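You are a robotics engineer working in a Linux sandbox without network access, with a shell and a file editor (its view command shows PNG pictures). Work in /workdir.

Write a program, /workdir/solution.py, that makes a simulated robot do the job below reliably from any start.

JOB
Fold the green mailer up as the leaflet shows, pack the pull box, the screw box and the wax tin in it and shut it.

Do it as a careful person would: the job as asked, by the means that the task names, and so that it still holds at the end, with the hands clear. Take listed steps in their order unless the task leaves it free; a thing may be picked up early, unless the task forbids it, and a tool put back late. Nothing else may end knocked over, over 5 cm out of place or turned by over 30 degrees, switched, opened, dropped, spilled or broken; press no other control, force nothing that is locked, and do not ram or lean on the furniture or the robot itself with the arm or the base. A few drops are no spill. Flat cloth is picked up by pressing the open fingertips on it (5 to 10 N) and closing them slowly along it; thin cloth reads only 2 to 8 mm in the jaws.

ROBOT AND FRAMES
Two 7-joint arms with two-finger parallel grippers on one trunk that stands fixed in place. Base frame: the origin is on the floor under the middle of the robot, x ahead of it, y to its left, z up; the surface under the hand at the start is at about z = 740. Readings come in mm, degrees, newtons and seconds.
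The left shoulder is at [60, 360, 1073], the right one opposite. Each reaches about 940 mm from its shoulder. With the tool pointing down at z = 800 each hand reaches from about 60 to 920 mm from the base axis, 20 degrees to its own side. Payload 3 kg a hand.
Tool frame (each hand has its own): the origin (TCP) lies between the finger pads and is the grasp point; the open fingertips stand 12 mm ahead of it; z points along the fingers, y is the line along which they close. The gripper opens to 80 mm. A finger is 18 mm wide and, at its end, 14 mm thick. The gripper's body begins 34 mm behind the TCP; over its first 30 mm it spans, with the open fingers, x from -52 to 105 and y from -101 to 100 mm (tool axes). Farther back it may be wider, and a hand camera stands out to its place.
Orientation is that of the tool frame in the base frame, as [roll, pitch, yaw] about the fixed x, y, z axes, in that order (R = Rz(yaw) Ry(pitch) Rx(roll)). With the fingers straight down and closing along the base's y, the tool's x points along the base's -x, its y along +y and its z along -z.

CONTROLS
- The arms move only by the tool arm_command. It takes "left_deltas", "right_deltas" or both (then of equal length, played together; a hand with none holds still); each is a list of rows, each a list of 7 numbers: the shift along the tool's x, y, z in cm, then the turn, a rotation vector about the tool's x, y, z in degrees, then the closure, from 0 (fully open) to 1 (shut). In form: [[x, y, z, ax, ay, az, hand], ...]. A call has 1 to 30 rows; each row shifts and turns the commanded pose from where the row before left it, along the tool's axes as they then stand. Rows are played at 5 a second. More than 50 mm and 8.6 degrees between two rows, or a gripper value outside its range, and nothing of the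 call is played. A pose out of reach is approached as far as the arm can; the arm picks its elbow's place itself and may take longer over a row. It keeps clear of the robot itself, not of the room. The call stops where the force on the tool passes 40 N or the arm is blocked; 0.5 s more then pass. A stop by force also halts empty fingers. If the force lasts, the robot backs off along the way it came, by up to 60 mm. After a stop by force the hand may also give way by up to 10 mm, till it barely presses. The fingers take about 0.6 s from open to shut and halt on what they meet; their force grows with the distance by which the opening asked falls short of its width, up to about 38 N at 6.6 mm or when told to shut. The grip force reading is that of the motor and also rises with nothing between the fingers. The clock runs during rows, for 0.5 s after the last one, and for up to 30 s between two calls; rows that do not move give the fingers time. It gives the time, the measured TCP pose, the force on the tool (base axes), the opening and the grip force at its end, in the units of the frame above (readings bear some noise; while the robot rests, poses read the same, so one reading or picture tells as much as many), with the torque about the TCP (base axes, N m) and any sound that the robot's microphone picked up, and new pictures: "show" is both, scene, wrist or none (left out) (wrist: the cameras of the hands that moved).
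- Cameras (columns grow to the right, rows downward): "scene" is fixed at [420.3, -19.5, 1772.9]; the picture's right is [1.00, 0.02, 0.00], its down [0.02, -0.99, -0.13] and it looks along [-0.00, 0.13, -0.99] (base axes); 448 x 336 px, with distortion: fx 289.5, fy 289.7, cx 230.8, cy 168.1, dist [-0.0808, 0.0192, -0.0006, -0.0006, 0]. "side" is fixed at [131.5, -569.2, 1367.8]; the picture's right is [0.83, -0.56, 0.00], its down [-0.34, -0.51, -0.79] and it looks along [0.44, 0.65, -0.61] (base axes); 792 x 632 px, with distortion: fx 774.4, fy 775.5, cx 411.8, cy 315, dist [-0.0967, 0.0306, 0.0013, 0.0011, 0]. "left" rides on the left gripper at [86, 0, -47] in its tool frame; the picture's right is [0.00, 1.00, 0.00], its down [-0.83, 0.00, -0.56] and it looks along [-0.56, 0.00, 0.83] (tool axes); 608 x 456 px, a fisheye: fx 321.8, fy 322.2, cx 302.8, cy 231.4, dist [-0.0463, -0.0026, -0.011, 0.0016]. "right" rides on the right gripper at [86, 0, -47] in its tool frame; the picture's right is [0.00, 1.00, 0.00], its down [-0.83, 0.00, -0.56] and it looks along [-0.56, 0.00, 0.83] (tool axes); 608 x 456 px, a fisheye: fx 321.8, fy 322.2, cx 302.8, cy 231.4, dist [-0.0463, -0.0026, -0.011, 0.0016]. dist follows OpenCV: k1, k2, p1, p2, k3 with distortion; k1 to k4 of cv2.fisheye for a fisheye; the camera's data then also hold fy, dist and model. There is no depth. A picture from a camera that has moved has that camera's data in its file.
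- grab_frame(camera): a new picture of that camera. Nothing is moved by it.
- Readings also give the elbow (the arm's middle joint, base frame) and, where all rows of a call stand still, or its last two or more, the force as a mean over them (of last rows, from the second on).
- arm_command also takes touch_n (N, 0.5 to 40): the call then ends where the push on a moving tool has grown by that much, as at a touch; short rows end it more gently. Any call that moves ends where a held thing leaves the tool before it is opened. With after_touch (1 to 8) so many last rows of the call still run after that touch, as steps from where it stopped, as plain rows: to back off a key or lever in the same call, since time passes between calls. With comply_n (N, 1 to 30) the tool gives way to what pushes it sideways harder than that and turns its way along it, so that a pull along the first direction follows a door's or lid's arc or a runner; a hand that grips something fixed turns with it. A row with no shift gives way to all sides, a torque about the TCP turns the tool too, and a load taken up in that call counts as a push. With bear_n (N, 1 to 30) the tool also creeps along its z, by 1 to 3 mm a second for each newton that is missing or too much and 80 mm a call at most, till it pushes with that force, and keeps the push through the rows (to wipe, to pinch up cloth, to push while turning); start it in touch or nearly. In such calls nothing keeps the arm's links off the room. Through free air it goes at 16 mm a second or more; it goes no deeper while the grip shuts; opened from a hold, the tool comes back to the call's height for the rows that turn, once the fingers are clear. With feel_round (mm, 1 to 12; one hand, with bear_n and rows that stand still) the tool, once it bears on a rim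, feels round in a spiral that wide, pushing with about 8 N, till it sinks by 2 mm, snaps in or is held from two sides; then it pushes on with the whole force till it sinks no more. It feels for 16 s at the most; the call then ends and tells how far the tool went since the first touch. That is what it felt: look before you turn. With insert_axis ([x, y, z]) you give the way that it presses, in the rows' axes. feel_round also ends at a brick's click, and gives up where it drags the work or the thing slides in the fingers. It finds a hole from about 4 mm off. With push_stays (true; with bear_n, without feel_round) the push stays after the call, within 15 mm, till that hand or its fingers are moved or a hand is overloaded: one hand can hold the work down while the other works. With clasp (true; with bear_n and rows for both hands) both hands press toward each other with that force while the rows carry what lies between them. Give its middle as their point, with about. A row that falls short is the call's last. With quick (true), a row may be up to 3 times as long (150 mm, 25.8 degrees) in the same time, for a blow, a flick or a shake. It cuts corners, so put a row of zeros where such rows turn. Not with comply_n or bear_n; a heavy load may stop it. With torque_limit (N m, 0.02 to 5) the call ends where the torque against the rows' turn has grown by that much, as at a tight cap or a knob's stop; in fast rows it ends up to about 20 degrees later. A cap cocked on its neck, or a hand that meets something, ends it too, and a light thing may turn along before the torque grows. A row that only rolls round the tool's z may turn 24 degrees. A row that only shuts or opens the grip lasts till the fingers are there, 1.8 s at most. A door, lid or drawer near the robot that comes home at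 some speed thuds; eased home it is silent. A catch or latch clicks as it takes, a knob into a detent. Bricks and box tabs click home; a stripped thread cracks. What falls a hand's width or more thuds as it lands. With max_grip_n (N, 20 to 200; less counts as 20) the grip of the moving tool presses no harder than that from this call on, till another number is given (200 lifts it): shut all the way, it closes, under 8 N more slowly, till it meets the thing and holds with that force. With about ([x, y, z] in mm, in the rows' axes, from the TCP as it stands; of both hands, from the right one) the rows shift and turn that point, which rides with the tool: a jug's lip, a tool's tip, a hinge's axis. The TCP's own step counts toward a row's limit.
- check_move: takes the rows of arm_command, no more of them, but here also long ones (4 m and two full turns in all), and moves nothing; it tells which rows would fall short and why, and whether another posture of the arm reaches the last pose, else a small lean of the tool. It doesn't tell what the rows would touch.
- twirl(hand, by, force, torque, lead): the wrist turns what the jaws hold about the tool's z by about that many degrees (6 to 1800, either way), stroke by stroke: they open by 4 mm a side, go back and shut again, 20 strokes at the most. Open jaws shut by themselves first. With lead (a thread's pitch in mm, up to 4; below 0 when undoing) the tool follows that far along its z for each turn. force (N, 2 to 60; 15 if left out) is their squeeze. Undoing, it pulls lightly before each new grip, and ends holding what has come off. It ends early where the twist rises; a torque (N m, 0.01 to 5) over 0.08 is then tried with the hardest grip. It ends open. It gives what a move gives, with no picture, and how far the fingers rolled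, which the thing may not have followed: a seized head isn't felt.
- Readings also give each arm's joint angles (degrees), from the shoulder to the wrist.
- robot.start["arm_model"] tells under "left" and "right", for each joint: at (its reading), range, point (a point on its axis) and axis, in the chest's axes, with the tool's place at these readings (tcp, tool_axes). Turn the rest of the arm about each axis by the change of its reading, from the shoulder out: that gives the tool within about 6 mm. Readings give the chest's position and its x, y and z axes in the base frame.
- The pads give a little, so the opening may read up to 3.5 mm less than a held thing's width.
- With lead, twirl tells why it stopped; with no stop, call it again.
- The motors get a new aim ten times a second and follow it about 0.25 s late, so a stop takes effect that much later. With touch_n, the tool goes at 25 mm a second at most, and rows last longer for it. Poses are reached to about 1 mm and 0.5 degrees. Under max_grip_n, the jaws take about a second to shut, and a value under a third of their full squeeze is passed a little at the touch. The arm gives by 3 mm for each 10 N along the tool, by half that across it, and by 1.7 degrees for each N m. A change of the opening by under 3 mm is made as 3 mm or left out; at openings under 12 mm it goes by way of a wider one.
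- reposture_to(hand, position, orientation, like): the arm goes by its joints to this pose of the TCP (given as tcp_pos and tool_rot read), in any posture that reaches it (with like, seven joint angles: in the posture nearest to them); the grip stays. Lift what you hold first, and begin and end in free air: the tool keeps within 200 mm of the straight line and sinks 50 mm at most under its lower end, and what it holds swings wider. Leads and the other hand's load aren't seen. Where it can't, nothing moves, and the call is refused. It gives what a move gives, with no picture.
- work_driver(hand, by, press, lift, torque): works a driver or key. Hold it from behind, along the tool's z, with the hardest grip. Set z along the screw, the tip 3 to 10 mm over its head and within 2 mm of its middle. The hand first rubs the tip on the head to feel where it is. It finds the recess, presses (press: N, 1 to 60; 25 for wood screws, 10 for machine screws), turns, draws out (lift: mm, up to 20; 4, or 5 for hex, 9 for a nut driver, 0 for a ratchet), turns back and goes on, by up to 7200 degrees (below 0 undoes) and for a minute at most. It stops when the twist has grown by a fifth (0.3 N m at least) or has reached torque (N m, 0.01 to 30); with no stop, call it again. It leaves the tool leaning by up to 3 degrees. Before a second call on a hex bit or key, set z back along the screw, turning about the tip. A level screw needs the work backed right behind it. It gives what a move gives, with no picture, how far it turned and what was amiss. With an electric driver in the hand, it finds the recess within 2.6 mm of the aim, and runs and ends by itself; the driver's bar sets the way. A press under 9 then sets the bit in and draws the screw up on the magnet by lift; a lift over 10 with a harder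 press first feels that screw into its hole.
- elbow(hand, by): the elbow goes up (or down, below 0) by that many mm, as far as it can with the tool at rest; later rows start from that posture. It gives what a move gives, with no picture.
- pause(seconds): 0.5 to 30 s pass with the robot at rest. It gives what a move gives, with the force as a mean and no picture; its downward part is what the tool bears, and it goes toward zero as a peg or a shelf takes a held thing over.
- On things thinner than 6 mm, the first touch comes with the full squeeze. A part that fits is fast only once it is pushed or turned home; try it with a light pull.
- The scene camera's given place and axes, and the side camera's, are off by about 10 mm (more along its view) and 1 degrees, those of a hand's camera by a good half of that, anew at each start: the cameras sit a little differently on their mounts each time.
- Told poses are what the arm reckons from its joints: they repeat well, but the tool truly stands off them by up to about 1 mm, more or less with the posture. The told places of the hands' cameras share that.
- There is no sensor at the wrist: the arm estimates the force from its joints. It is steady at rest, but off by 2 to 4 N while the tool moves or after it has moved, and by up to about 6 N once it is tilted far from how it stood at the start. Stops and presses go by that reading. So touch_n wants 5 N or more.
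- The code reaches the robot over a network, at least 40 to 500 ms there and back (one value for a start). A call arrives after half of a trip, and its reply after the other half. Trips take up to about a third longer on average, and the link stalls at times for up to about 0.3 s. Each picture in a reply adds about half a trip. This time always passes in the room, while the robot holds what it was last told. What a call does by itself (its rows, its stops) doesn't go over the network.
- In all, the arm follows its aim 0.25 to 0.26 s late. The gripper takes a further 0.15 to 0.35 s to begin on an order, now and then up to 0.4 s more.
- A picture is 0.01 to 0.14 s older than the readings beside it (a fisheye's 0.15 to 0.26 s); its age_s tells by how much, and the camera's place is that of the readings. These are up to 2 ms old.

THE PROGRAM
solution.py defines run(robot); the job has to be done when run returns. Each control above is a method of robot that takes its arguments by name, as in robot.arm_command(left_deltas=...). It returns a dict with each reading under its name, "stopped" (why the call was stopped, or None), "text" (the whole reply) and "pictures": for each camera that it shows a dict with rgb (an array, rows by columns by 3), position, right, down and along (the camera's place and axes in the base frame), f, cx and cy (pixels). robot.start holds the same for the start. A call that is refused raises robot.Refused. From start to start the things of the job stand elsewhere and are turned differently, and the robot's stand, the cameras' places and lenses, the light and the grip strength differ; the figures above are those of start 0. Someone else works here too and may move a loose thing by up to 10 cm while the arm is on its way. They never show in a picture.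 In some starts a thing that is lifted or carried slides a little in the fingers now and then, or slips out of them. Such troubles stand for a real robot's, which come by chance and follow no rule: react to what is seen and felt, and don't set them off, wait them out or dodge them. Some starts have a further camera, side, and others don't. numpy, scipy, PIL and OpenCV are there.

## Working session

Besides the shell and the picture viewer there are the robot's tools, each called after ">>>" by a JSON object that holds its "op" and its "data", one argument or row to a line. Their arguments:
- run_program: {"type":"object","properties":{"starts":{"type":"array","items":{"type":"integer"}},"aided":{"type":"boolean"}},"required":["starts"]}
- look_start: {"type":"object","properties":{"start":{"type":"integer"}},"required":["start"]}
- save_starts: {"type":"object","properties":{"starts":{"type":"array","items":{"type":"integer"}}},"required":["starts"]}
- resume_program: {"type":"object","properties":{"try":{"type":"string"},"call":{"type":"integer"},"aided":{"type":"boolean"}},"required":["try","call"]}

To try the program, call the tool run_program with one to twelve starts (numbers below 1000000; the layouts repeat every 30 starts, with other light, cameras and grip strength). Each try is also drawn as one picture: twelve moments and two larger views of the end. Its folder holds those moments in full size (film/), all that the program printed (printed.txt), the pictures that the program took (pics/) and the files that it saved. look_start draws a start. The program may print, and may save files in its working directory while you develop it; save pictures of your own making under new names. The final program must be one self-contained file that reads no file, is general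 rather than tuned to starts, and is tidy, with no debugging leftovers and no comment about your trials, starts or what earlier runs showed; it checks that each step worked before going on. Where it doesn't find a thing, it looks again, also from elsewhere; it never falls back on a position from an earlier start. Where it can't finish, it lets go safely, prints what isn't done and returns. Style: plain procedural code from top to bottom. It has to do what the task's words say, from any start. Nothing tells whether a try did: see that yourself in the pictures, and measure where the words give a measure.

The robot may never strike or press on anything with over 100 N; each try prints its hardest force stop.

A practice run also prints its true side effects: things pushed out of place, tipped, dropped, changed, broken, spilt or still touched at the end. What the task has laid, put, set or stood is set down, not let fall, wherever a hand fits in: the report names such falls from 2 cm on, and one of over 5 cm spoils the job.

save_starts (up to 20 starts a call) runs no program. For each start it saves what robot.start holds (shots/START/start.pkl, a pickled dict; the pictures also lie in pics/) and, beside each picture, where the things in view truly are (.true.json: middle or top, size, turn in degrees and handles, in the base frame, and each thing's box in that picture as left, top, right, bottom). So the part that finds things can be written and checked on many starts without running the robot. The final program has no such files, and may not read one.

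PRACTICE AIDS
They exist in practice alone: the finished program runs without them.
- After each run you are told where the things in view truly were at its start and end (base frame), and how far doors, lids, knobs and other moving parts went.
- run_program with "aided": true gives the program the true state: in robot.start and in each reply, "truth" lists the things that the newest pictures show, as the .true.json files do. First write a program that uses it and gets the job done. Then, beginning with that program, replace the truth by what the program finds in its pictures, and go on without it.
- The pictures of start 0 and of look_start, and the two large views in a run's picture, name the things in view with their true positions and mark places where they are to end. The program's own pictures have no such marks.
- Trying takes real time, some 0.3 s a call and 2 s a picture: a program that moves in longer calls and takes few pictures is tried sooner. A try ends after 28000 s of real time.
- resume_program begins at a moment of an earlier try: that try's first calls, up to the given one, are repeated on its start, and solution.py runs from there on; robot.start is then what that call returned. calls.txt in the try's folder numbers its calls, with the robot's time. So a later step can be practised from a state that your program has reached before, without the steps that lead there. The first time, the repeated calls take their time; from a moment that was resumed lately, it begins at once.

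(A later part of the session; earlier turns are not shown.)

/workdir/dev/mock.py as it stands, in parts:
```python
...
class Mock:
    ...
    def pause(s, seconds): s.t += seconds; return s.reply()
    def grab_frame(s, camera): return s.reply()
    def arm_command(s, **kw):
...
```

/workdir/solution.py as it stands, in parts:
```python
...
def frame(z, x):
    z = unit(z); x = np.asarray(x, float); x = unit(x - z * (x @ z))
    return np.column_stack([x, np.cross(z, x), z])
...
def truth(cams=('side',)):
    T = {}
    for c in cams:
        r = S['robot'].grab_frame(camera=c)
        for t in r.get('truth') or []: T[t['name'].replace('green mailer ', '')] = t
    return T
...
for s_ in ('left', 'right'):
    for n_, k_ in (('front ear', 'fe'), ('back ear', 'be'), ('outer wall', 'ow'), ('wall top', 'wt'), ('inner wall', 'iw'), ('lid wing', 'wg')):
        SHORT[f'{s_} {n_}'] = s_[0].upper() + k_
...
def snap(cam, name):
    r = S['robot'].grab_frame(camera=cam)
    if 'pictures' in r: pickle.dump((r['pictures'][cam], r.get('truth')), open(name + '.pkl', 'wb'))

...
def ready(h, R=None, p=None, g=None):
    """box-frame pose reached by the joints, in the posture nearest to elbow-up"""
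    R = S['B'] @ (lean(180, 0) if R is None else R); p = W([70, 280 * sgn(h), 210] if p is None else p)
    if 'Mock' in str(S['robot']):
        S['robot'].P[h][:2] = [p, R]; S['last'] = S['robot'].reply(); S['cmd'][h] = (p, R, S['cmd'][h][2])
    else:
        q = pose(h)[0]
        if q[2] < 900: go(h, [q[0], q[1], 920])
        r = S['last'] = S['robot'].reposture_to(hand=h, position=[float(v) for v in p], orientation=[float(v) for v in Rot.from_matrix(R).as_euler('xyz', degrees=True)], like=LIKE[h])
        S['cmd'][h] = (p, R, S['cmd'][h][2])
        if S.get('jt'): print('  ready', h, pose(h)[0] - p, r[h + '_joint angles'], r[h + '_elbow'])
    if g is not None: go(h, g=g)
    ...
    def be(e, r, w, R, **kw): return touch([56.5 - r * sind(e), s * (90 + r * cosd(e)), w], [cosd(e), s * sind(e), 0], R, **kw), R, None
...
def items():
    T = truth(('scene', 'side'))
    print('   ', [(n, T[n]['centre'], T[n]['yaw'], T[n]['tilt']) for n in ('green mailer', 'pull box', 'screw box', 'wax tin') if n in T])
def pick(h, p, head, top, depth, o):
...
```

```bash
cd /workdir; cut -c1-170 runs/024_start2/printed.txt; sed -n '/^def run/,$p' runs/024_start2/solution.py | cut -c1-200; echo; cut -c1-150 runs/027_start2/printed.txt;  cut -c1-170 runs/029_start2/printed.txt
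```

```text
   box [380.0, 88.0, 741.0] -5.0 
push e [-2.5  0.1 -0.3] w 77.1 4.0 Fo [ 0.5  2.6 12.2] ([383.0, 88.0, 742.0], -95.0, 0) 
lift e [-2.4  0.4  1.1] w 77.1 3.8 Fo [ 3.3  2.6 10.7] ([398.0, 86.0, 779.0], -95.0, 41) FW=7.0 BW=40.7 LID=0.4 Row=1.4
off e [ 0.2  0.  -0.2] w 76.0 0.1 Fo [ 1.9  2.9 10.9] ([386.0, 87.0, 757.0], -95.0, 16) FW=1.1 BW=15.9 LID=0.4 Row=2.0
fork e [ 0.3  0.  -0.1] w 40.2 0.4 Fo [ 1.5  3.7 12.5] ([403.0, 86.0, 784.0], -95.0, 48) FW=3.4 BW=47.9 LID=0.4 Row=2.0
grip e [-3.3  0.5  3.7] w 2.5 33.0 Fo [ 2.5  3.2 10.5] ([407.0, 86.0, 787.0], -95.0, 53) FW=2.6 BW=52.4 LID=0.4 Row=2.1
moved e [-0.4  0.   0.1] w 2.5 33.1 Fo [ 1.3 -0.5 -0.1] ([455.0, 0.0, 788.0], -90.0, 46) FW=8.3 BW=40.8 Row=0.9
hold [180.3  46.6  18. ] F [-2.8  3.7 11.3] ([455.0, 0.0, 788.0], -90.0, 46) FW=8.1 BW=40.0 LID=5.8 TF=0.4 Row=0.9
105 e [ 1.6  0.8 10.9] w 2.7 33.1 Fo [0.9 2.5 9.8] ([499.0, 0.0, 798.0], -90.0, 94) FW=12.6 BW=94.4 TF=0.4 Low=0.3 Row=1.0
free e [ 3.9  1.5 10.8] w 2.7 32.8 Fo [ 1.5  1.2 -1.7] ([499.0, 1.0, 798.0], -89.0, 96) FW=9.2 BW=96.4 Lfe=-1.4
125 e [-0.4  0.8  1.3] w 2.7 33.2 Fo [ 0.6  1.3 -0.1] ([499.0, 0.0, 786.0], -90.0, 129) FW=-3.4 BW=128.9 LID=0.5 TF=0.4 Lfe=-1.4
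[3.1 0.  4.4]
135 e [0.6 0.5 2.3] w 2.7 32.9 Fo [0.6 1.6 0.2] ([507.0, 0.0, 782.0], -89.0, 139) FW=-2.4 BW=136.0 LID=2.8 TF=0.4 Lfe=-1.4 Rbe=-0.5 Row=-0.5
[1.3 1.1 6.5]
  TEXT the right wrist leant on something, up to 7 N
145 e [-2.  -0.4  4.2] w 2.7 32.7 Fo [ 0.   2.1 -0.6] ([509.0, -1.0, 782.0], -90.0, 152) FW=-3.4 BW=138.9 LID=12.7 TF=0.4 Lfe=-1.4 Rbe=-2.2 Row=-1.9 Rwg=0.3
[ 4.8  0.3 10.4]
dwell e [-2.5 -0.7  4.1] w 2.7 33.0 Fo [0.3 2.1 0.1] ([508.0, -1.0, 782.0], -90.0, 152) FW=-3.3 BW=139.5 LID=11.9 TF=0.3 Lfe=-1.3 Rbe=-3.4 Row=-1.9 Rwg=0.3
85 e [0.5 0.1 7.5] w 2.7 32.9 Fo [0.3 1.6 0.6] ([465.0, 0.0, 798.0], -90.0, 93) FW=-7.3 BW=92.9 LID=0.4 Lfe=-1.3 Low=-0.8 Row=-0.8 Rwg=0.3
55 e [-1.2  0.1  0. ] w 2.5 32.8 Fo [-0.8  0.8  0.1] ([451.0, 0.0, 785.0], -90.0, 50) FW=4.6 BW=69.2 Lfe=-1.3 Row=0.3 Rwg=0.3
flat e [-0.9  0.2  2.9] w 3.2 33.5 Fo [-0.6  1.6  0.6] ([428.0, 0.0, 741.0], -90.0, 0) FW=48.9 BW=69.4 LID=0.3 Lfe=-1.3 Row=0.5 Rwg=0.3
F90 e [4.  1.7 7.9] w 3.2 33.2 Fo [0.8 1.4 1.3] ([429.0, 2.0, 741.0], -90.0, 0) FW=83.8 BW=69.5 LID=0.3 Lfe=-1.3 Row=0.5 Rwg=0.3
     ([429.0, 2.0, 741.0], -90.0, 0) FW=84 BW=70 Lfe=-1
def run(robot):
    init(robot); rebox(); stage_a('left', 'right', -1)

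start [162.  -61.6 132.6] F [3.1 0.  4.4] ([499.0, 0.0, 786.0], -90.0, 129) FW=-3.4 BW=128.9 LID=0.5 TF=0.4 Lfe=-1.4
130 [162.  -61.8 132.3] F [ 4.4 -0.1  6. ] ([499.0, 0.0, 785.0], -90.0, 130) FW=-3.9 BW=129.3 LID=0.5 TF=0.4 Lfe=-1.4
135 [170.4 -61.6 124.8] F [ 1.5 -0.3  7.4] ([503.0, 0.0, 782.0], -90.0, 135) FW=-7.7 BW=134.4 LID=0.5 TF=0.4 Lfe=-1.4
140 [178.6 -61.6 118. ] F [ 3.   0.  12.4] ([506.0, 0.0, 780.0], -90.0, 140) FW=-9.4 BW=137.6 LID=2.0 TF=0.3 Lfe=-1.4 Rbe=-0.5 Row=-2.0
144 [187.5 -61.9 111.4] F [ 4.9  1.1 15.6] ([509.0, 0.0, 780.0], -90.0, 144) FW=-8.8 BW=138.7 LID=5.2 TF=0.3 Lfe=-1.4 Rbe=-1.0 Row=-2.8
back [181.3 -61.9 116.1] F [ 4.2  0.9 12.3] ([507.0, 0.0, 780.0], -90.0, 141) FW=-9.1 BW=138.0 LID=2.8 TF=0.3 Lfe=-1.4 Rbe=-0.7 Row=-2.8
dwell [181.1 -62.  116. ] F [ 3.8  1.1 12.3] ([506.0, 0.0, 780.0], -90.0, 141) FW=-9.1 BW=138.0 LID=2.8 TF=0.3 Lfe=-1.4 Rbe=-0.6 Row=-2.8
85 [ 41.8 -62.1 167.8] F [ 2.  -0.4  3.8] ([454.0, 0.0, 798.0], -90.0, 87) FW=-1.3 BW=86.8 Lfe=-1.4 Low=-1.0 Row=-0.8
80 [ 27.1 -62.1 166.4] F [-0.5  0.7  5.2] ([449.0, 0.0, 798.0], -90.0, 82) FW=-1.3 BW=81.5 Lfe=-1.4 Low=-0.9 Row=-0.9
75 [ 12.3 -61.7 163.6] F [-1.  -2.7  5.4] ([444.0, 0.0, 797.0], -90.0, 77) FW=-1.4 BW=76.5 Lfe=-1.3 Low=-0.7 Row=-0.7
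70 [ -2.3 -61.6 159.3] F [ 0.6 -0.9  7.1] ([439.0, 0.0, 795.0], -90.0, 71) FW=-1.0 BW=71.1 Lfe=-1.3 Row=-0.4
55 [-39.1 -62.3 136.8] F [ 0.4 -0.3 -2. ] ([430.0, -1.0, 787.0], -90.0, 54) FW=1.4 BW=68.3 Lfe=-1.3
140 [178.6 -61.9 117.5] F [ 1.6  0.8 10.8] ([505.0, -1.0, 780.0], -90.0, 140) FW=-8.6 BW=137.6 LID=2.2 TF=0.3 Lfe=-1.3 Rbe=-0.5 Row=-2.1
145 [188.  -62.2 110.6] F [ 4.5 -2.6 15.2] ([509.0, -1.0, 780.0], -90.0, 145) FW=-9.8 BW=138.9 LID=6.1 TF=0.3 Lfe=-1.3 Rbe=-1.2 Row=-2.9
150 [196.9 -62.5  99.6] F [ 9.3 -1.2 19.8] ([509.0, -1.0, 781.0], -90.0, 153) FW=-10.7 BW=139.9 LID=12.9 TF=0.3 Lfe=-1.3 Rbe=-2.3 Row=-3.1 Rwg=0.3
155 [202.1 -63.   84.8] F [ 5.9  2.2 11.9] ([507.0, -1.0, 781.0], -90.0, 163) FW=-13.3 BW=140.2 LID=22.9 TF=0.3 Lfe=-1.3 Rbe=-4.0 Row=-2.1 Rwg=0.3
back [195.7 -63.   93. ] F [ 1.  -0.9 10.7] ([504.0, -1.0, 782.0], -90.0, 159) FW=-14.4 BW=139.7 LID=19.4 TF=0.3 Lfe=-1.3 Rbe=-4.0 Row=-1.9 Rwg=0.3
dwell [195.5 -62.8  93.1] F [ 0.4 -0.6 11.1] ([504.0, -1.0, 782.0], -90.0, 159) FW=-14.8 BW=139.7 LID=19.5 TF=0.3 Lfe=-1.3 Rbe=-4.1 Row=-1.9 Rwg=0.3
85 [ 42.  -62.1 167.7] F [0.4 2.  2.2] ([456.0, -1.0, 798.0], -90.0, 85) BW=85.5 LID=6.2 Lfe=-1.3 Low=-0.8 Row=-0.8 Rwg=0.3
75 [ 13.4 -61.7 162.7] F [0.4 1.  3.3] ([446.0, 0.0, 796.0], -90.0, 75) BW=75.0 LID=6.2 Lfe=-1.3 Row=-0.6 Rwg=0.3
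55 [-39.1 -61.9 138. ] F [ 3.2  1.3 -1. ] ([429.0, -1.0, 788.0], -90.0, 54) FW=0.8 BW=69.3 LID=6.2 Lfe=-1.3 Low=0.3 Rwg=0.3
hold e [0.  0.5 1.8] w 2.4 33.1 Fo [ 1.5  0.5 -1. ] ([425.0, 0.0, 742.0], -90.0, 0) FW=89.4 BW=69.6 Lwt=0.7 Rfe=-33.5 Rwg=0.3
fe-15 e [-0.1 -0.5  0. ] w 36.5 0.0 Fo [ 0.1  2.1 11.8] ([425.0, 0.0, 742.0], -90.0, 0) FW=89.5 BW=69.6 Lfe=-35.6 Lwt=0.7 Rfe=-33.5
fe90 e [0.4 0.1 0. ] w 36.4 0.1 Fo [ 1.1  1.4 11.1] ([426.0, 0.0, 742.0], -90.0, 0) FW=89.7 Lfe=89.4 Lwt=0.7 Rfe=-33.5
fe145 e [ 0.7 -0.2  0. ] w 36.4 0.0 Fo [ 1.   1.1 11. ] ([426.0, 0.0, 742.0], -90.0, 0) FW=89.6 BW=69.6 Lfe=144.4 Lwt=0.7 Rfe=-33.5
released e [0.9 0.4 0.8] w 36.5 0.1 Fo [ 1.3  0.1 11.3] ([425.0, 0.0, 742.0], -90.0, 0) FW=89.8 BW=69.6 Lfe=85.6 Lwt=0.7 Rfe=-33.5
behind e [1.  0.4 0. ] w 0.0 22.8 Fo [ 2.3  2.4 10.3] ([425.0, 0.0, 742.0], -90.0, 0) FW=89.7 BW=69.6 Lwt=0.7 Rfe=-33.4
be0 e [0.8 0.3 1.1] w 0.0 22.6 Fo [ 2.1  2.1 10.8] ([425.0, 0.0, 742.0], -90.0, 0) FW=90.1 Lfe=85.6 Lbe=12.8 Lwt=0.7 Rfe=-33.4
be50 e [2.4 1.8 1.2] w 0.0 22.5 Fo [ 1.8 -0.2 11.2] ([424.0, 1.0, 743.0], -89.0, 1) FW=90.9 Lfe=85.6 Lbe=38.1 Low=-1.6 Lwt=1.0 Rfe=-33.4 Row=0.6
be90 e [0.6 0.3 0.1] w 0.0 22.3 Fo [ 0.9  1.4 11.5] ([424.0, 0.0, 742.0], -89.0, 0) FW=90.1 BW=82.3 Lfe=85.6 Lbe=89.6 Lwt=1.1 Liw=0.3 Rfe=-33.4 Row=0.8
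released e [0.2 0.4 1.6] w 0.0 22.2 Fo [ 1.9  1.7 10.8] ([425.0, 0.0, 742.0], -90.0, 0) FW=90.0 Lfe=85.6 Lbe=43.8 Lwt=1.1 Liw=0.3 Rfe=-33.4 Row=0.8
again e [0.3 0.6 0.5] w 36.0 0.1 Fo [-0.2 -0.3 11.9] ([425.0, 0.0, 742.0], -90.0, 0) FW=89.8 Lfe=85.6 Lbe=43.7 Lwt=1.1 Liw=0.3 Rfe=-33.4 Row=0.8
be100 e [0.9 0.7 0.9] w 35.8 0.1 Fo [ 1.4 -0.8 10.9] ([425.0, 0.0, 742.0], -90.0, 0) FW=89.8 Lfe=85.6 Lbe=97.7 Lwt=1.1 Liw=0.3 Rfe=-33.4 Row=0.8
be150 e [0.2 0.8 1. ] w 35.8 0.0 Fo [ 1.3 -0.1 10.4] ([425.0, 0.0, 742.0], -90.0, 0) FW=89.8 BW=74.7 Lfe=85.6 Lbe=141.0 Lwt=1.1 Liw=0.3 Rfe=-33.4 Row=0.8
released e [-0.2 -0.1  0.5] w 36.0 0.0 Fo [1.5 0.5 9.4] ([425.0, 0.0, 742.0], -90.0, 0) FW=89.7 BW=69.1 Lbe=82.4 Lwt=1.1 Liw=0.3 Rfe=-33.4 Row=0.8
tilted e [0.4 0.4 0.3] w 0.0 25.7 Fo [ 2.8 -0.3  0.9] ([428.0, -1.0, 759.0], -90.0, 18) FW=91.0 BW=69.3 Lfe=85.6 Lwt=1.1 Liw=0.3 Rfe=-33.4 Row=0.8
under e [-0.2  0.4  0.7] w 0.0 25.8 Fo [ 2.5 -0.3  1.3] ([426.0, -1.0, 754.0], -90.0, 12) FW=90.7 BW=69.2 Lfe=85.6 Low=11.6 Lwt=7.0 Liw=6.3 Rfe=-33.4 Row=0.8
35 e [-0.2 -0.1  0.9] w 0.0 25.5 Fo [ 1.7 -0.8  6.4] ([425.0, -1.0, 742.0], -90.0, 0) FW=90.4 BW=69.4 Lfe=85.6 Lbe=82.3 Low=25.9 Lwt=9.5 Liw=8.6 Rfe=-33.4 Row=0.8
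80 e [0.4 0.7 0.3] w 0.0 26.2 Fo [1.  0.8 5. ] ([425.0, -1.0, 742.0], -90.0, 0) FW=90.3 Lfe=88.4 Lbe=82.3 Low=72.9 Lwt=6.5 Liw=5.8 Rfe=-33.4 Row=0.8
open e [-0.5  0.6  0.9] w 49.6 0.0 Fo [ 1.4 -0.1  5.5] ([425.0, -1.0, 742.0], -90.0, 0) FW=90.3 Lfe=88.6 Lbe=83.6 Low=75.9 Lwt=4.7 Liw=4.2 Rfe=-33.4 Row=0.8
f65 e [-0.1  0.3  1.1] w 49.8 0.6 Fo [ 2.9 -1.2  5.9] ([425.0, -1.0, 741.0], -90.0, 0) FW=90.2 BW=69.4 Lfe=90.0 Lbe=96.3 Low=90.4 Lwt=46.4 Liw=12.0 Rfe=-33.4 Row=0.8
f88 e [0.2 0.9 1.4] w 49.6 0.0 Fo [2.9 0.1 7.3] ([425.0, -1.0, 741.0], -90.0, 0) FW=90.2 BW=69.7 Lfe=90.2 Lbe=101.2 Low=90.5 Lwt=61.3 Liw=20.1 Rfe=-33.4 Row=0.8
let go e [ 0.4 -0.2 -1.3] w 60.1 0.1 Fo [1.2 2.6 3.9] ([425.0, -1.0, 741.0], -90.0, 0) FW=90.2 BW=69.8 LID=0.4 Lfe=90.0 Lbe=100.9 Low=90.4 Lwt=61.0 Liw=20.8 Rfe=-33.4 Row
behind e [ 0.4  0.3 -1.9] w 60.1 0.0 Fo [0.2 1.2 3.7] ([425.0, -1.0, 741.0], -90.0, 0) FW=90.2 BW=69.8 LID=0.4 TF=0.5 Lfe=89.8 Lbe=100.7 Low=90.3 Lwt=61.0 Liw=21.1
pushed e [-0.1 -0.9 -1.4] w 60.1 0.5 Fo [0.7 0.5 2.5] ([424.0, -2.0, 741.0], -91.0, 0) FW=90.2 BW=91.1 LID=2.0 TF=1.6 Lfe=89.5 Lbe=89.5 Low=89.8 Lwt=64.7 Liw=18.1
switched e [0.  0.6 0.8] w 49.8 1.1 Fo [ 1.7 -0.4  1.2] ([424.0, -2.0, 741.0], -91.0, 0) FW=90.2 BW=91.1 LID=2.0 TF=1.6 Lfe=89.5 Lbe=89.5 Low=89.8 Lwt=64.7 Liw=18.1
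f100 e [0.3 0.5 1. ] w 37.9 0.6 Fo [ 1.5 -0.2  1.1] ([424.0, -3.0, 741.0], -90.0, 0) FW=90.2 BW=91.2 LID=1.9 TF=1.6 Lfe=89.2 Lbe=89.3 Low=85.5 Lwt=78.4 Liw=18.1
f120 e [0.  0.2 1.2] w 37.9 0.5 Fo [ 1.6 -0.2  1.1] ([424.0, -3.0, 741.0], -91.0, 0) FW=90.2 BW=91.1 LID=1.8 TF=1.5 Lfe=89.4 Lbe=89.4 Low=88.4 Lwt=96.9 Liw=17.3
f137 e [ 0.7 -0.5  1. ] w 38.1 0.8 Fo [ 2.7 -1.3 -0.3] ([424.0, -2.0, 741.0], -91.0, 0) FW=90.2 BW=91.2 LID=1.7 TF=1.5 Lfe=89.4 Lbe=89.4 Low=88.4 Lwt=98.2 Liw=36.7
f144 e [0.1 0.3 1.4] w 37.9 0.1 Fo [ 2.6 -0.4 -0.5] ([424.0, -1.0, 741.0], -91.0, 0) FW=90.2 BW=91.1 LID=1.6 TF=1.5 Lfe=89.4 Lbe=89.5 Low=88.6 Lwt=98.1 Liw=44.5
w30 e [-0.3  0.3  0.3] w 30.7 2.0 Fo [ 2.6 -0.7 -0.4] ([424.0, 1.0, 742.0], -90.0, 0) FW=90.2 BW=91.1 LID=1.7 TF=1.5 Lfe=89.4 Lbe=89.5 Low=88.8 Lwt=98.1 Liw=52.0
  TEXT stopped in row 2 (left hand): the held thing left the tool; the commanded pose is now the measured one
  stopped: stopped in row 2 (left hand): the held thing left the tool; the commanded pose is now the measured one
w22 e [0. 0. 0.] w 22.1 4.9 Fo [ 2.6 -0.9 -0.5] ([425.0, 1.0, 742.0], -90.0, 0) FW=90.2 BW=91.2 LID=2.1 TF=1.5 Lfe=89.5 Lbe=89.5 Low=89.0 Lwt=97.5 Liw=63.0
w14 e [ 0.6 -0.3  1.2] w 18.1 21.7 Fo [ 2.7 -0.6 -0.3] ([425.0, 3.0, 742.0], -90.0, 0) FW=90.2 BW=91.3 LID=2.2 TF=1.5 Lfe=89.5 Lbe=89.5 Low=89.6 Lwt=83.8 Liw=81.6
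shut e [0.2 0.3 0.9] w 9.1 33.4 Fo [ 2.7 -0.9  0. ] ([425.0, 0.0, 742.0], -90.0, 0) FW=88.6 BW=91.3 LID=2.1 TF=1.5 Lfe=89.5 Lbe=89.5 Low=89.8 Lwt=74.3 Liw=105.9
opened e [0.5 0.6 0.1] w 32.1 0.1 Fo [ 1.8 -0.5 -0.3] ([425.0, 1.0, 741.0], -90.0, 0) FW=88.6 BW=91.3 LID=2.0 TF=1.5 Lfe=89.5 Lbe=89.5 Low=89.6 Lwt=79.1 Liw=100.1
up e [0.3 0.6 0.8] w 32.1 0.0 Fo [ 2.1 -1.1 -0.1] ([424.0, 1.0, 741.0], -91.0, 0) BW=91.3 LID=1.5 TF=1.5 Lfe=89.5 Lbe=89.5 Low=89.6 Lwt=79.8 Liw=99.4
     ([424.0, 0.0, 741.0], -91.0, 0) BW=91 LID=2 TF=2 Lfe=90 Lbe=90 Low=90 Lwt=80 Liw=99
```

```bash
mkdir -p /workdir/src; cd /workdir; cat > src/1_base.py <<'E'
"""Folds the green mailer, packs the pull box, the screw box and the wax tin in it and shuts it.

Lengths are in mm and angles in degrees. Most places are given in the mailer's frame: u runs from the middle
of its floor toward the lid, v to the left and w up from the table. A side is +1 (left) or -1 (right).
Creases spring back by about half, so each is bent well past its final angle and held there for a while.
"""
import re

import cv2
import numpy as np
from scipy.spatial.transform import Rotation

TABLE = 740.0
HANDS = ('left', 'right')
SIDE = {'left': 1, 'right': -1}
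OTHER = {'left': 'right', 'right': 'left'}
ELBOW_UP = [10, 0, 0, 135, 0, 45, 10]
UP, ACROSS = np.array([0., 0., 1.]), np.array([0., 1., 0.])
DWELL = 20
THINGS = {'pull box': (110, 48, 27), 'screw box': (56, 36, 17), 'wax tin': (49, 49, 18)}

# What is known: the last readings, each hand's aim, the scene's model and the things' places.
S = {}


class Setback(Exception):
    """A step did not go as planned."""


def require(condition, problem):
    if not condition:
        raise Setback(problem)


# ---------------------------------------------------------------- geometry

def sind(angle):
    return np.sin(np.radians(angle))


def cosd(angle):
    return np.cos(np.radians(angle))


def wrap(angle, period=360):
    return (angle + period / 2) % period - period / 2


def rot(axis, angle):
    return cv2.Rodrigues(np.asarray(axis, float) * np.radians(angle))[0]


def axes(z, x):
    return np.column_stack([x, np.cross(z, x), z])


def downward(heading, pitch=0, roll=0):
    """Fingers down with the camera toward the heading; the tips then swing toward the tool's x and y."""
    return axes(-UP, [cosd(heading), sind(heading), 0]) @ rot([0, 1, 0], pitch) @ rot([1, 0, 0], -roll)


def astride(angle, side):
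    """Fingers astride a panel that has risen by this angle from lying toward the front."""
    return axes([cosd(angle), 0, -sind(angle)], [0, side, 0])


def from_side(side, lean, roll):
    """The wrist leans out to a side; the camera is on top at roll 0 and in front at roll 90."""
    top = np.array([0, -side * cosd(lean), sind(lean)])
    return axes([0, -side * sind(lean), -cosd(lean)], cosd(roll) * top - [sind(roll), 0, 0])


def put(point, R, local=(0, 0, 12), opening=None):
    """The waypoint that brings a point of the tool to a place."""
    return np.asarray(point, float) - R @ local, R, opening


def touch(point, normal, R, local=(0, 0, 12), half=(9, 14), opening=None):
    """The waypoint at which a fingertip of this half size just meets a panel through the point."""
    slant = np.abs(R.T @ normal)
    return put(np.add(point, np.multiply(normal, 1.5 + slant[:2] @ half)), R, local, opening)


# ---------------------------------------------------------------- motion

def measured(hand):
    reading = S['reading']
    return np.array(reading[hand + '_tcp_pos']), Rotation.from_euler('xyz', reading[hand + '_tool_rot'], True).as_matrix()


def width(hand):
    return S['reading'][hand + '_width']


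def note(reading):
    S['reading'], S['views'] = reading, None
    S['clicks'] += sum(line.count('click') for line in reading['text'].splitlines() if line.startswith('heard'))


def rest(seconds):
    note(S['robot'].pause(seconds=seconds))


def subdivide(paths, step, turn):
    """Cuts the hands' waypoints (place, axes, opening; None keeps one) into poses one row apart."""
    poses = {hand: [S['aim'][hand]] for hand in paths}
    for waypoints in zip(*paths.values()):
        legs, count = {}, 1
        for hand, waypoint in zip(paths, waypoints):
            last = poses[hand][-1]
            p, R, opening = (old if new is None else new for old, new in zip(last, waypoint))
            shift, spin = p - last[0], Rotation.from_matrix(last[1].T @ R).as_rotvec(True)
            count = int(max(count, np.ceil(np.linalg.norm(shift) / step - 1e-6), np.ceil(np.linalg.norm(spin) / turn - 1e-6)))
            legs[hand] = last[0], last[1], shift, spin, opening
        for hand, (p, R, shift, spin, opening) in legs.items():
            poses[hand] += [(p + shift * k / count, R @ rot(spin, k / count), opening) for k in range(1, count + 1)]
    return poses


def row(before, after):
    shift = before[1].T @ (after[0] - before[0]) / 10
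    spin = Rotation.from_matrix(before[1].T @ after[1]).as_rotvec(True)
    return [float(value) for value in (*shift, *spin, 1 - after[2] / 80)]


def play(paths, step=35, turn=8):
    """Moves the hands together through waypoints in the base frame."""
    poses = subdivide(paths, step, turn)
    for first in range(0, len(next(iter(poses.values()))) - 1, 30):
        parts = {hand: path[first:first + 31] for hand, path in poses.items()}
        note(S['robot'].arm_command(**{hand + '_deltas': list(map(row, part, part[1:])) for hand, part in parts.items()}))
        stop = S['reading']['stopped'] or ('out of reach' if 'out of reach' in S['reading']['text'] else None)
        for hand, part in parts.items():
            S['aim'][hand] = (*measured(hand), part[-1][2]) if stop else part[-1]
        if stop:
            require('held thing left' in stop, stop)
            done = first + int(re.search(r'\d+', stop).group())
            return play({hand: path[done:] for hand, path in poses.items()}, step, turn)


def mailer_frame():
    model = S['model']
    return np.array([model['x'], model['y'], TABLE]), rot(UP, model['yaw'])


def to_base(waypoint):
    (origin, turn), (p, R, opening) = mailer_frame(), waypoint
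    return None if p is None else origin + turn @ p, None if R is None else turn @ R, opening


def aim(hand):
    """The hand's commanded place and axes in the mailer's frame."""
    (origin, turn), (p, R, _) = mailer_frame(), S['aim'][hand]
    return turn.T @ (p - origin), turn.T @ R


def lag(hand):
    """How far the hand stands off its commanded place, in the mailer's frame."""
    return mailer_frame()[1].T @ (measured(hand)[0] - S['aim'][hand][0])


def go_both(paths, **pace):
    play({hand: [to_base(waypoint) for waypoint in path] for hand, path in paths.items()}, **pace)


def go(hand, *waypoints, **pace):
    """Moves one hand through waypoints in the mailer's frame."""
    go_both({hand: waypoints}, **pace)


def shift(hand, *offsets, **pace):
    """Moves one hand through places counted from where it is, in the mailer's axes."""
    go(hand, *[(aim(hand)[0] + offset, None, None) for offset in offsets], **pace)


def grip(hand, opening):
    play({hand: [(None, None, opening)]})


def swing(hand, waypoint):
    """Takes an empty hand by its joints to a high waypoint in the base frame, with the elbow up."""
    p, R, opening = waypoint
    if np.linalg.norm(S['aim'][hand][0] - p) > 0.1 or not np.allclose(S['aim'][hand][1], R, atol=1e-3):
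        orientation = Rotation.from_matrix(R).as_euler('xyz', True).tolist()
        note(S['robot'].reposture_to(hand=hand, position=list(map(float, p)), orientation=orientation, like=ELBOW_UP))
        S['aim'][hand] = (*measured(hand), S['aim'][hand][2]) if S['reading']['stopped'] else (np.array(p, float), R, S['aim'][hand][2])
        require(not S['reading']['stopped'], S['reading']['stopped'])
    if opening != S['aim'][hand][2]:
        grip(hand, opening)


def rise(hand, height=280):
    p = S['aim'][hand][0]
    if p[2] < TABLE + height - 1:
        play({hand: [(np.array([p[0], p[1], TABLE + height]), None, None)]})


def ready(hand, place, R, opening):
    """Lifts an empty hand and sets it at a high place in the mailer's frame."""
    rise(hand, min(place[2], 250))
    swing(hand, to_base((place, R, opening)))


def withdraw():
    """Lets go and backs both hands out to their sides, well above the table."""
    for hand in HANDS:
        opening = min(80, width(hand) + 12)
        S['aim'][hand] = (*S['aim'][hand][:2], opening)
        p, R, _ = S['aim'][hand]
        for waypoint in [(p, R, opening), (p - 50 * R[:, 2], R, opening)] if p[2] < TABLE + 260 else []:
            try:
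                play({hand: [waypoint]}, step=10)
            except (Setback, S['robot'].Refused) as problem:
                print(f'The {hand} hand could not back out: {problem}')
    for hand in HANDS:
        try:
            rise(hand)
            play({hand: [(np.array([500, 300 * SIDE[hand], TABLE + 310]), None, None)]})
        except (Setback, S['robot'].Refused) as problem:
            print(f'The {hand} hand could not leave: {problem}')


E
cat > src/2_vision.py <<'E'
# ---------------------------------------------------------------- the mailer's shape

def rim(corners):
    """Points along a closed outline, about 6 mm apart."""
    corners = np.array(corners, float)
    return np.vstack([np.linspace(a, b, int(np.linalg.norm(b - a) // 6) + 1, endpoint=False)
                      for a, b in zip(corners, np.roll(corners, -1, 0))])


def blank_panels():
    """Each panel's parent, a point of its hinge, its direction from there and its outline in the flat blank."""
    def both_halves(half):
        return rim(half + [(u, -v) for u, v in reversed(half)])

    panels = {
        'floor': (None, (0, 0), (1, 0), both_halves([(-56.5, 93.5), (56.5, 93.5)])),
        'front': ('floor', (-56.5, 0), (-1, 0), both_halves([(-105, 3), (-109, 8), (-114.5, 10), (-114.5, 90.5), (-56.5, 90.5)])),
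        'back': ('floor', (56.5, 0), (1, 0), both_halves([(56.5, 90.5), (115.5, 90.5)])),
        'lid': ('back', (115.5, 0), (1, 0), both_halves([(115.5, 82), (225, 82)])),
        'flap': ('lid', (225, 0), (1, 0), both_halves([(225, 78), (258, 78), (268, 75), (275, 68), (278, 58)]))}
    side_panels = {
        'front ear': ('front', 90, [(-112.5, 90), (-110.5, 116), (-97, 142), (-63, 142), (-59.5, 138), (-59.5, 90)]),
        'back ear': ('back', 90, [(59.5, 90), (59.5, 138), (63, 142), (98, 142), (112, 116), (113.5, 90)]),
        'wing': ('lid', 82, [(119, 82), (121, 92), (127, 103), (137, 113), (150, 123), (165, 132), (202, 132), (218, 82)]),
        'outer wall': ('floor', 93.5, [(-58, 93.5), (-58, 153), (58, 153), (58, 93.5)]),
        'wall top': ('outer wall', 153, [(-54.5, 153), (-54.5, 160), (54.5, 160), (54.5, 153)]),
        'inner wall': ('wall top', 160, [(-54.3, 160), (-51, 216), (51, 216), (54.3, 160)])}
    for hand, side in SIDE.items():
        for name, (parent, v, corners) in side_panels.items():
            parent = parent if parent in panels else f'{hand} {parent}'
            panels[f'{hand} {name}'] = parent, (0, side * v), (0, side), rim(corners) * [1, side]
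    return panels


PANELS = blank_panels()


def faces(model, eye):
    """The outline of each panel's face that is turned to the eye, in the base frame."""
    placed = {None: (rot(UP, model['yaw']), np.array([model['x'], model['y'], TABLE + 1.5]))}
    outlines = []
    for name, (parent, hinge, outward, points) in PANELS.items():
        R, origin = placed[parent]
        fold, hinge = rot([outward[1], -outward[0], 0], model[name]), np.array([*hinge, 0])
        R, origin = placed[name] = R @ fold, origin + R @ (hinge - fold @ hinge)
        outlines.append(origin + points @ R[:, :2].T + 1.5 * np.sign((eye - origin) @ R[:, 2]) * R[:, 2])
    return outlines


# ---------------------------------------------------------------- pictures

def make_view(hand, picture):
    """Adds to a picture its brightness and two tints, which shadows hardly change; the table's wood reads zero."""
    rgb = cv2.GaussianBlur(picture['rgb'].astype(np.float32), (0, 0), 0.7) + 4
    logs = np.log(rgb)
    tone = np.dstack([logs[..., 1], logs[..., 1] - logs[..., 0], logs[..., 1] - logs[..., 2]])
    wood = (tone[..., 1] < 0) & (tone[..., 2] - tone[..., 1] > 0.45)
    require(wood.sum() > 2000, 'the table is not in view')
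    level = np.median(tone[wood], axis=0)
    tone -= level
    rows, columns = np.indices(wood.shape)
    valid = np.hypot(columns - picture['cx'], rows - picture['cy']) < 0.94 * picture['f']
    vote = valid * ((tone[..., 1] > 0.5) * 1.0 - ((tone[..., 1] < 0.12) & (tone[..., 2] > -0.25)))
    return dict(picture, hand=hand, position=np.array(picture['position'], float),
                axes=np.column_stack([picture[axis] for axis in ('right', 'down', 'along')]),
                tone=tone * valid[..., None], vote=vote.astype(np.float32),
                green=rgb[..., 1] - rgb[..., 0] * np.exp(level[1]))


def photograph(*hands):
    rest(0.5)
    return [make_view(hand, S['robot'].grab_frame(camera=hand)['pictures'][hand]) for hand in hands]


def project(view, points, model):
    """Where points lie in a fisheye picture, allowing for how the camera truly sits on its mount."""
    mount = [model[view['hand'], k] for k in range(6)]
    local = ((points - view['position']) @ view['axes'] - mount[:3]) @ rot(mount[3:], 1)
    radius = np.hypot(local[..., 0], local[..., 1]) + 1e-9
    angle = np.arctan2(radius, local[..., 2])
    bend = np.polyval([*view['dist'][3::-1], 1], np.minimum(angle, 1.3) ** 2)
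    return local[..., :2] * (angle * bend / radius)[..., None] * [view['f'], view['fy']] + [view['cx'], view['cy']]


def sample(image, pixels):
    return cv2.remap(image, pixels.astype(np.float32), None, cv2.INTER_LINEAR)


def top_view(view, layer, xs, ys, height=0):
    """A layer of a picture as it lies on a level plane; rows follow ys and columns follow xs."""
    points = np.dstack([*np.meshgrid(xs, ys), np.full((len(ys), len(xs)), TABLE + height)])
    return sample(view[layer], project(view, points, S['model']))


# ---------------------------------------------------------------- fitting the mailer to pictures

SPLITS = np.cumsum([len(panel[3]) for panel in PANELS.values()])[:-1]
NEXT = np.concatenate([np.roll(part, -1) for part in np.split(np.arange(sum(len(p[3]) for p in PANELS.values())), SPLITS)])


def outline_pixels(view, model):
    return project(view, np.vstack(faces(model, view['position'])), model)


def silhouette(view, pixels):
    mask = np.zeros(view['vote'].shape, np.uint8)
    for outline in np.split(np.int32(pixels * 16), SPLITS):
        cv2.fillPoly(mask, [outline], 1, shift=4)
    return mask


def overlap(views, model):
    """Green pixels less wooden pixels within the model's silhouette."""
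    return sum(float(view['vote'][silhouette(view, outline_pixels(view, model)) > 0].sum()) for view in views)


def climb(views, model, spread, scales=(2, 1, 0.5, 0.25)):
    """Roughly fits the model's free values, given with their spreads, by trying steps that shrink."""
    def merit(trial):
        return overlap(views, trial) - 20 * sum(((trial[key] - model[key]) / spread[key]) ** 2 for key in spread)

    best, top = model, merit(model)
    for scale in scales:
        for _ in range(4):
            before = top
            for key in spread:
                for sign in (1, -1):
                    trial = {**best, key: best[key] + sign * scale * spread[key]}
                    score = merit(trial)
                    if score > top:
                        best, top = trial, score
                        break
            if top == before:
                break
    return best


def find_edges(view, model, reach):
    """Pairs points of the model's silhouette with edges between green and wood that lie within reach.

    Returns their numbers, normals and edge positions, and how many points had only green or wood beside them."""
    pixels = outline_pixels(view, model)
    mask = silhouette(view, pixels)
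    middle, along = (pixels + pixels[NEXT]) / 2, pixels[NEXT] - pixels
    normal = along[:, ::-1] * [1, -1] / (np.linalg.norm(along, axis=1, keepdims=True) + 1e-9)
    covered = sample(mask, middle[:, None] + normal[:, None] * np.array([-5, -2.5, 2.5, 5])[:, None]).astype(int)
    outward = covered[:, :2].sum(1) - covered[:, 2:].sum(1)
    normal *= np.sign(outward)[:, None]
    steps = np.arange(-reach - 3, reach + 3.1, 0.5)
    line = middle[:, None] + normal[:, None] * steps[:, None]
    vote, green = sample(view['vote'], line), sample(view['green'], line)
    centre = len(steps) // 2
    clear = (np.abs(outward) == 2) & (np.abs(vote[:, [centre - 6, centre + 6]]).min(1) > 0.5)
    is_edge = (vote[:, :-12] > 0.5) & (vote[:, 12:] < -0.5)
    strength = is_edge * (green[:, 4:-8] - green[:, 8:-4]) * np.exp(-(steps[6:-6] / reach) ** 2)
    index = np.flatnonzero((np.abs(outward) == 2) & (strength.max(1) > 0))
    start = strength[index].argmax(1)
    profile = green[index[:, None], start[:, None] + np.arange(13)]
    inner, outer = profile[:, :2].mean(1), profile[:, -2:].mean(1)
    share = (profile[:, 2:-2].mean(1) - outer) / np.maximum(inner - outer, 1)
    offset = steps[start + 6] + 4.5 * (np.clip(share, 0, 1) - 0.5)
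    return index, normal[index], middle[index] + normal[index] * offset[:, None], clear.sum()


def refine(views, model, spread, expected=None, reaches=(12, 8, 5, 3, 3)):
    """Fits the model's free values to the edges; also returns the share of edges that agree in the worst view."""
    keys, sigma = list(spread), np.array(list(spread.values()), float)
    prior = np.array([(expected or model)[key] for key in keys])
    for reach in reaches:
        edges = [find_edges(view, model, reach) for view in views]

        def misses(trial):
            result = []
            for view, (index, normal, target, _) in zip(views, edges):
                pixels = outline_pixels(view, trial)
                result.append((((pixels[index] + pixels[NEXT[index]]) / 2 - target) * normal).sum(1))
            return result

        miss = np.concatenate(misses(model))
        slope = np.column_stack([(np.concatenate(misses({**model, key: model[key] + 0.01})) - miss) / 0.01 for key in keys])
        values, change = np.array([model[key] for key in keys]), np.zeros(len(keys))
        for _ in range(4):
            weighted = slope.T / (1 + ((miss + slope @ change) / (reach / 4)) ** 2)
            change = -np.linalg.solve(weighted @ slope + np.diag(sigma ** -2), weighted @ miss + (values - prior) / sigma ** 2)
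        model = {**model, **dict(zip(keys, values + change))}
    return model, min((np.abs(miss) < 2).sum() / max(edge[3], 30) for miss, edge in zip(misses(model), edges))


def fit(views):
    """Updates the mailer's place and its loose panels from pictures; tells whether they agree with it."""
    expected = S['model']
    loose = dict.fromkeys(S['loose'], 8)
    for pose in ({'x': 5, 'y': 5, 'yaw': 3}, {'x': 30, 'y': 30, 'yaw': 10}):
        model = climb(views, expected, pose) if pose['x'] > 5 else expected
        model = climb(views, model, {'x': 5, 'y': 5, 'yaw': 3, **loose})
        model, agreement = refine(views, model, {**pose, **loose}, expected)
        if agreement > 0.7:
            S['model'] = model
            return True
    return False


def stand_by(hand, u=0, v=170, w=280):
    """Sets an empty hand above its side of the mailer, looking across it."""
    ready(hand, [u, v * SIDE[hand], w], downward(90 * SIDE[hand]), 80)


def look(*hands):
    """Finds the mailer anew with these free hands (both, if none is named), from elsewhere if need be."""
    hands = hands or HANDS
    if S['views']:
        return S['views']
    for place in ((0, 170, 280), (-40, 230, 320), (40, 140, 330)):
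        for hand in hands:
            stand_by(hand, *place)
        views = photograph(*hands)
        if fit(views):
            S['views'] = views
            return views
    raise Setback('the mailer does not look as it should')


def expect(loose=None, **angles):
    """Notes the angles at which panels should now stand, and whether they are free to stand elsewhere."""
    for name, angle in angles.items():
        name = name.replace('_', ' ')
        S['model'][name] = angle
        S['loose'] = [panel for panel in S['loose'] if panel != name] + [name] * (loose is not False)


# ---------------------------------------------------------------- finding the things to pack

def drawing(name, scale):
    """A thing's top with its print and a margin of table, in the tones of make_view."""
    length, breadth, _ = THINGS[name]
    x, y = np.meshgrid(*(np.arange(-(size // 2 + 5) // scale * scale, size / 2 + 5 + scale / 2, scale) for size in (length, breadth)))
    x, y = x - x.mean(), y - y.mean()

    def patch(left, right, top, bottom):
        return np.minimum.reduce([x - left, right - x, y - top, bottom - y])

    face = patch(-length / 2, length / 2, -breadth / 2, breadth / 2)
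    layers = {
        'pull box': [(face, (0.55, 0.1, -0.16)), (patch(-4, 48, -11, -4), (0.1, 0.09, -0.16)), (patch(-4, 48, 5, 11), (0.35, 0.1, -0.16)),
                     (np.minimum(10.4 - y, 21 * (1 - np.hypot((x + 30) / 19, (y - 10.4) / 24.4))), (-0.1, -0.39, 0.11))],
        'screw box': [(face, (0.8, 0.24, -0.45)), (patch(-22, 22, -7.5, -0.5), (0.35, 0.24, -0.45)),
                      (patch(-16, 16, 5.5, 12), (0.55, 0.24, -0.45)), (patch(-28, 28, -18, -14), (-0.2, 0.7, -0.9))],
        'wax tin': [(24.5 - np.hypot(x, y), (0.15, 0.15, -0.2)), (22 - np.hypot(x, y), (-0.45, 1.2, -0.35)),
                    (patch(-16, 16, -8, -2), (0.05, 0.5, -0.15)), (patch(-14, 14, 4, 9.5), (-0.15, 0.7, -0.2))]}
    image = np.zeros((*x.shape, 3))
    for depth, tone in layers[name]:
        image += np.clip(depth / (scale + 1) + 0.5, 0, 1)[..., None] * (tone - image)
    return image.astype(np.float32)


def match(view, name, centre, radius, yaws, scale, floor):
    """The best likeness of a thing near a place: its score and its x, y and yaw."""
    weights = np.float32([0.5, 1, 1])
    template = drawing(name, scale) * weights
    energy = ((template - template.mean((0, 1))) ** 2).sum()
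    half = int((radius + THINGS[name][0] * 0.6 + 8) / scale)
    steps = scale * np.arange(-half, half + 1)
    image = top_view(view, 'tone', centre[0] + steps, centre[1] - steps, floor + THINGS[name][2]) * weights
    best = 0, None
    for yaw in yaws:
        turned = cv2.warpAffine(image, cv2.getRotationMatrix2D((half, half), -float(yaw), 1), image.shape[:2])
        contrast = cv2.matchTemplate(turned, template, cv2.TM_CCOEFF) / energy
        score = cv2.matchTemplate(turned, template, cv2.TM_CCOEFF_NORMED) * np.clip(contrast / 0.6, 0, 1)
        along, across = np.meshgrid(*(scale * (np.arange(n) - (n - 1) / 2) for n in score.shape[::-1]))
        peak = np.unravel_index(np.argmax(score * (np.hypot(along, across) <= radius)), score.shape)
        if score[peak] > best[0]:
            place = np.add(centre[:2], rot(UP, yaw)[:2, :2] @ [along[peak], -across[peak]])
            best = score[peak], np.array([*place, yaw])
    return best


def spot(views, name, centre, radius, floor=0):
    """The x, y and yaw of a thing that lies within a radius of a place, or None."""
    best = 0.6, None
    for view in views:
        _, rough = match(view, name, centre, radius, range(0, 360, 10), 2, floor)
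        if rough is not None:
            found = match(view, name, rough, 6, rough[2] + np.arange(-8, 8.1, 1), 1, floor)
            best = max(best, found, key=lambda pair: pair[0])
    return best[1]


E
cat > src/3_prepare.py <<'E'
# ---------------------------------------------------------------- surveying the table

MAP_X, MAP_Y = np.arange(100, 1100, 5), np.arange(-700, 701, 5)


def overview(x=500):
    """Pictures of the whole table from both hands, each from far out and from near the middle."""
    views = []
    for y in (430, 170):
        for hand, side in SIDE.items():
            rise(hand, 310)
            swing(hand, (np.array([x, y * side, TABLE + 310]), downward(90 * side), 80))
        views += photograph(*HANDS)
    return views


def find_blank(views):
    """A rough model of the flat blank, set on the largest green patch."""
    green = np.max([top_view(view, 'vote', MAP_X, MAP_Y) for view in views], axis=0) > 0.5
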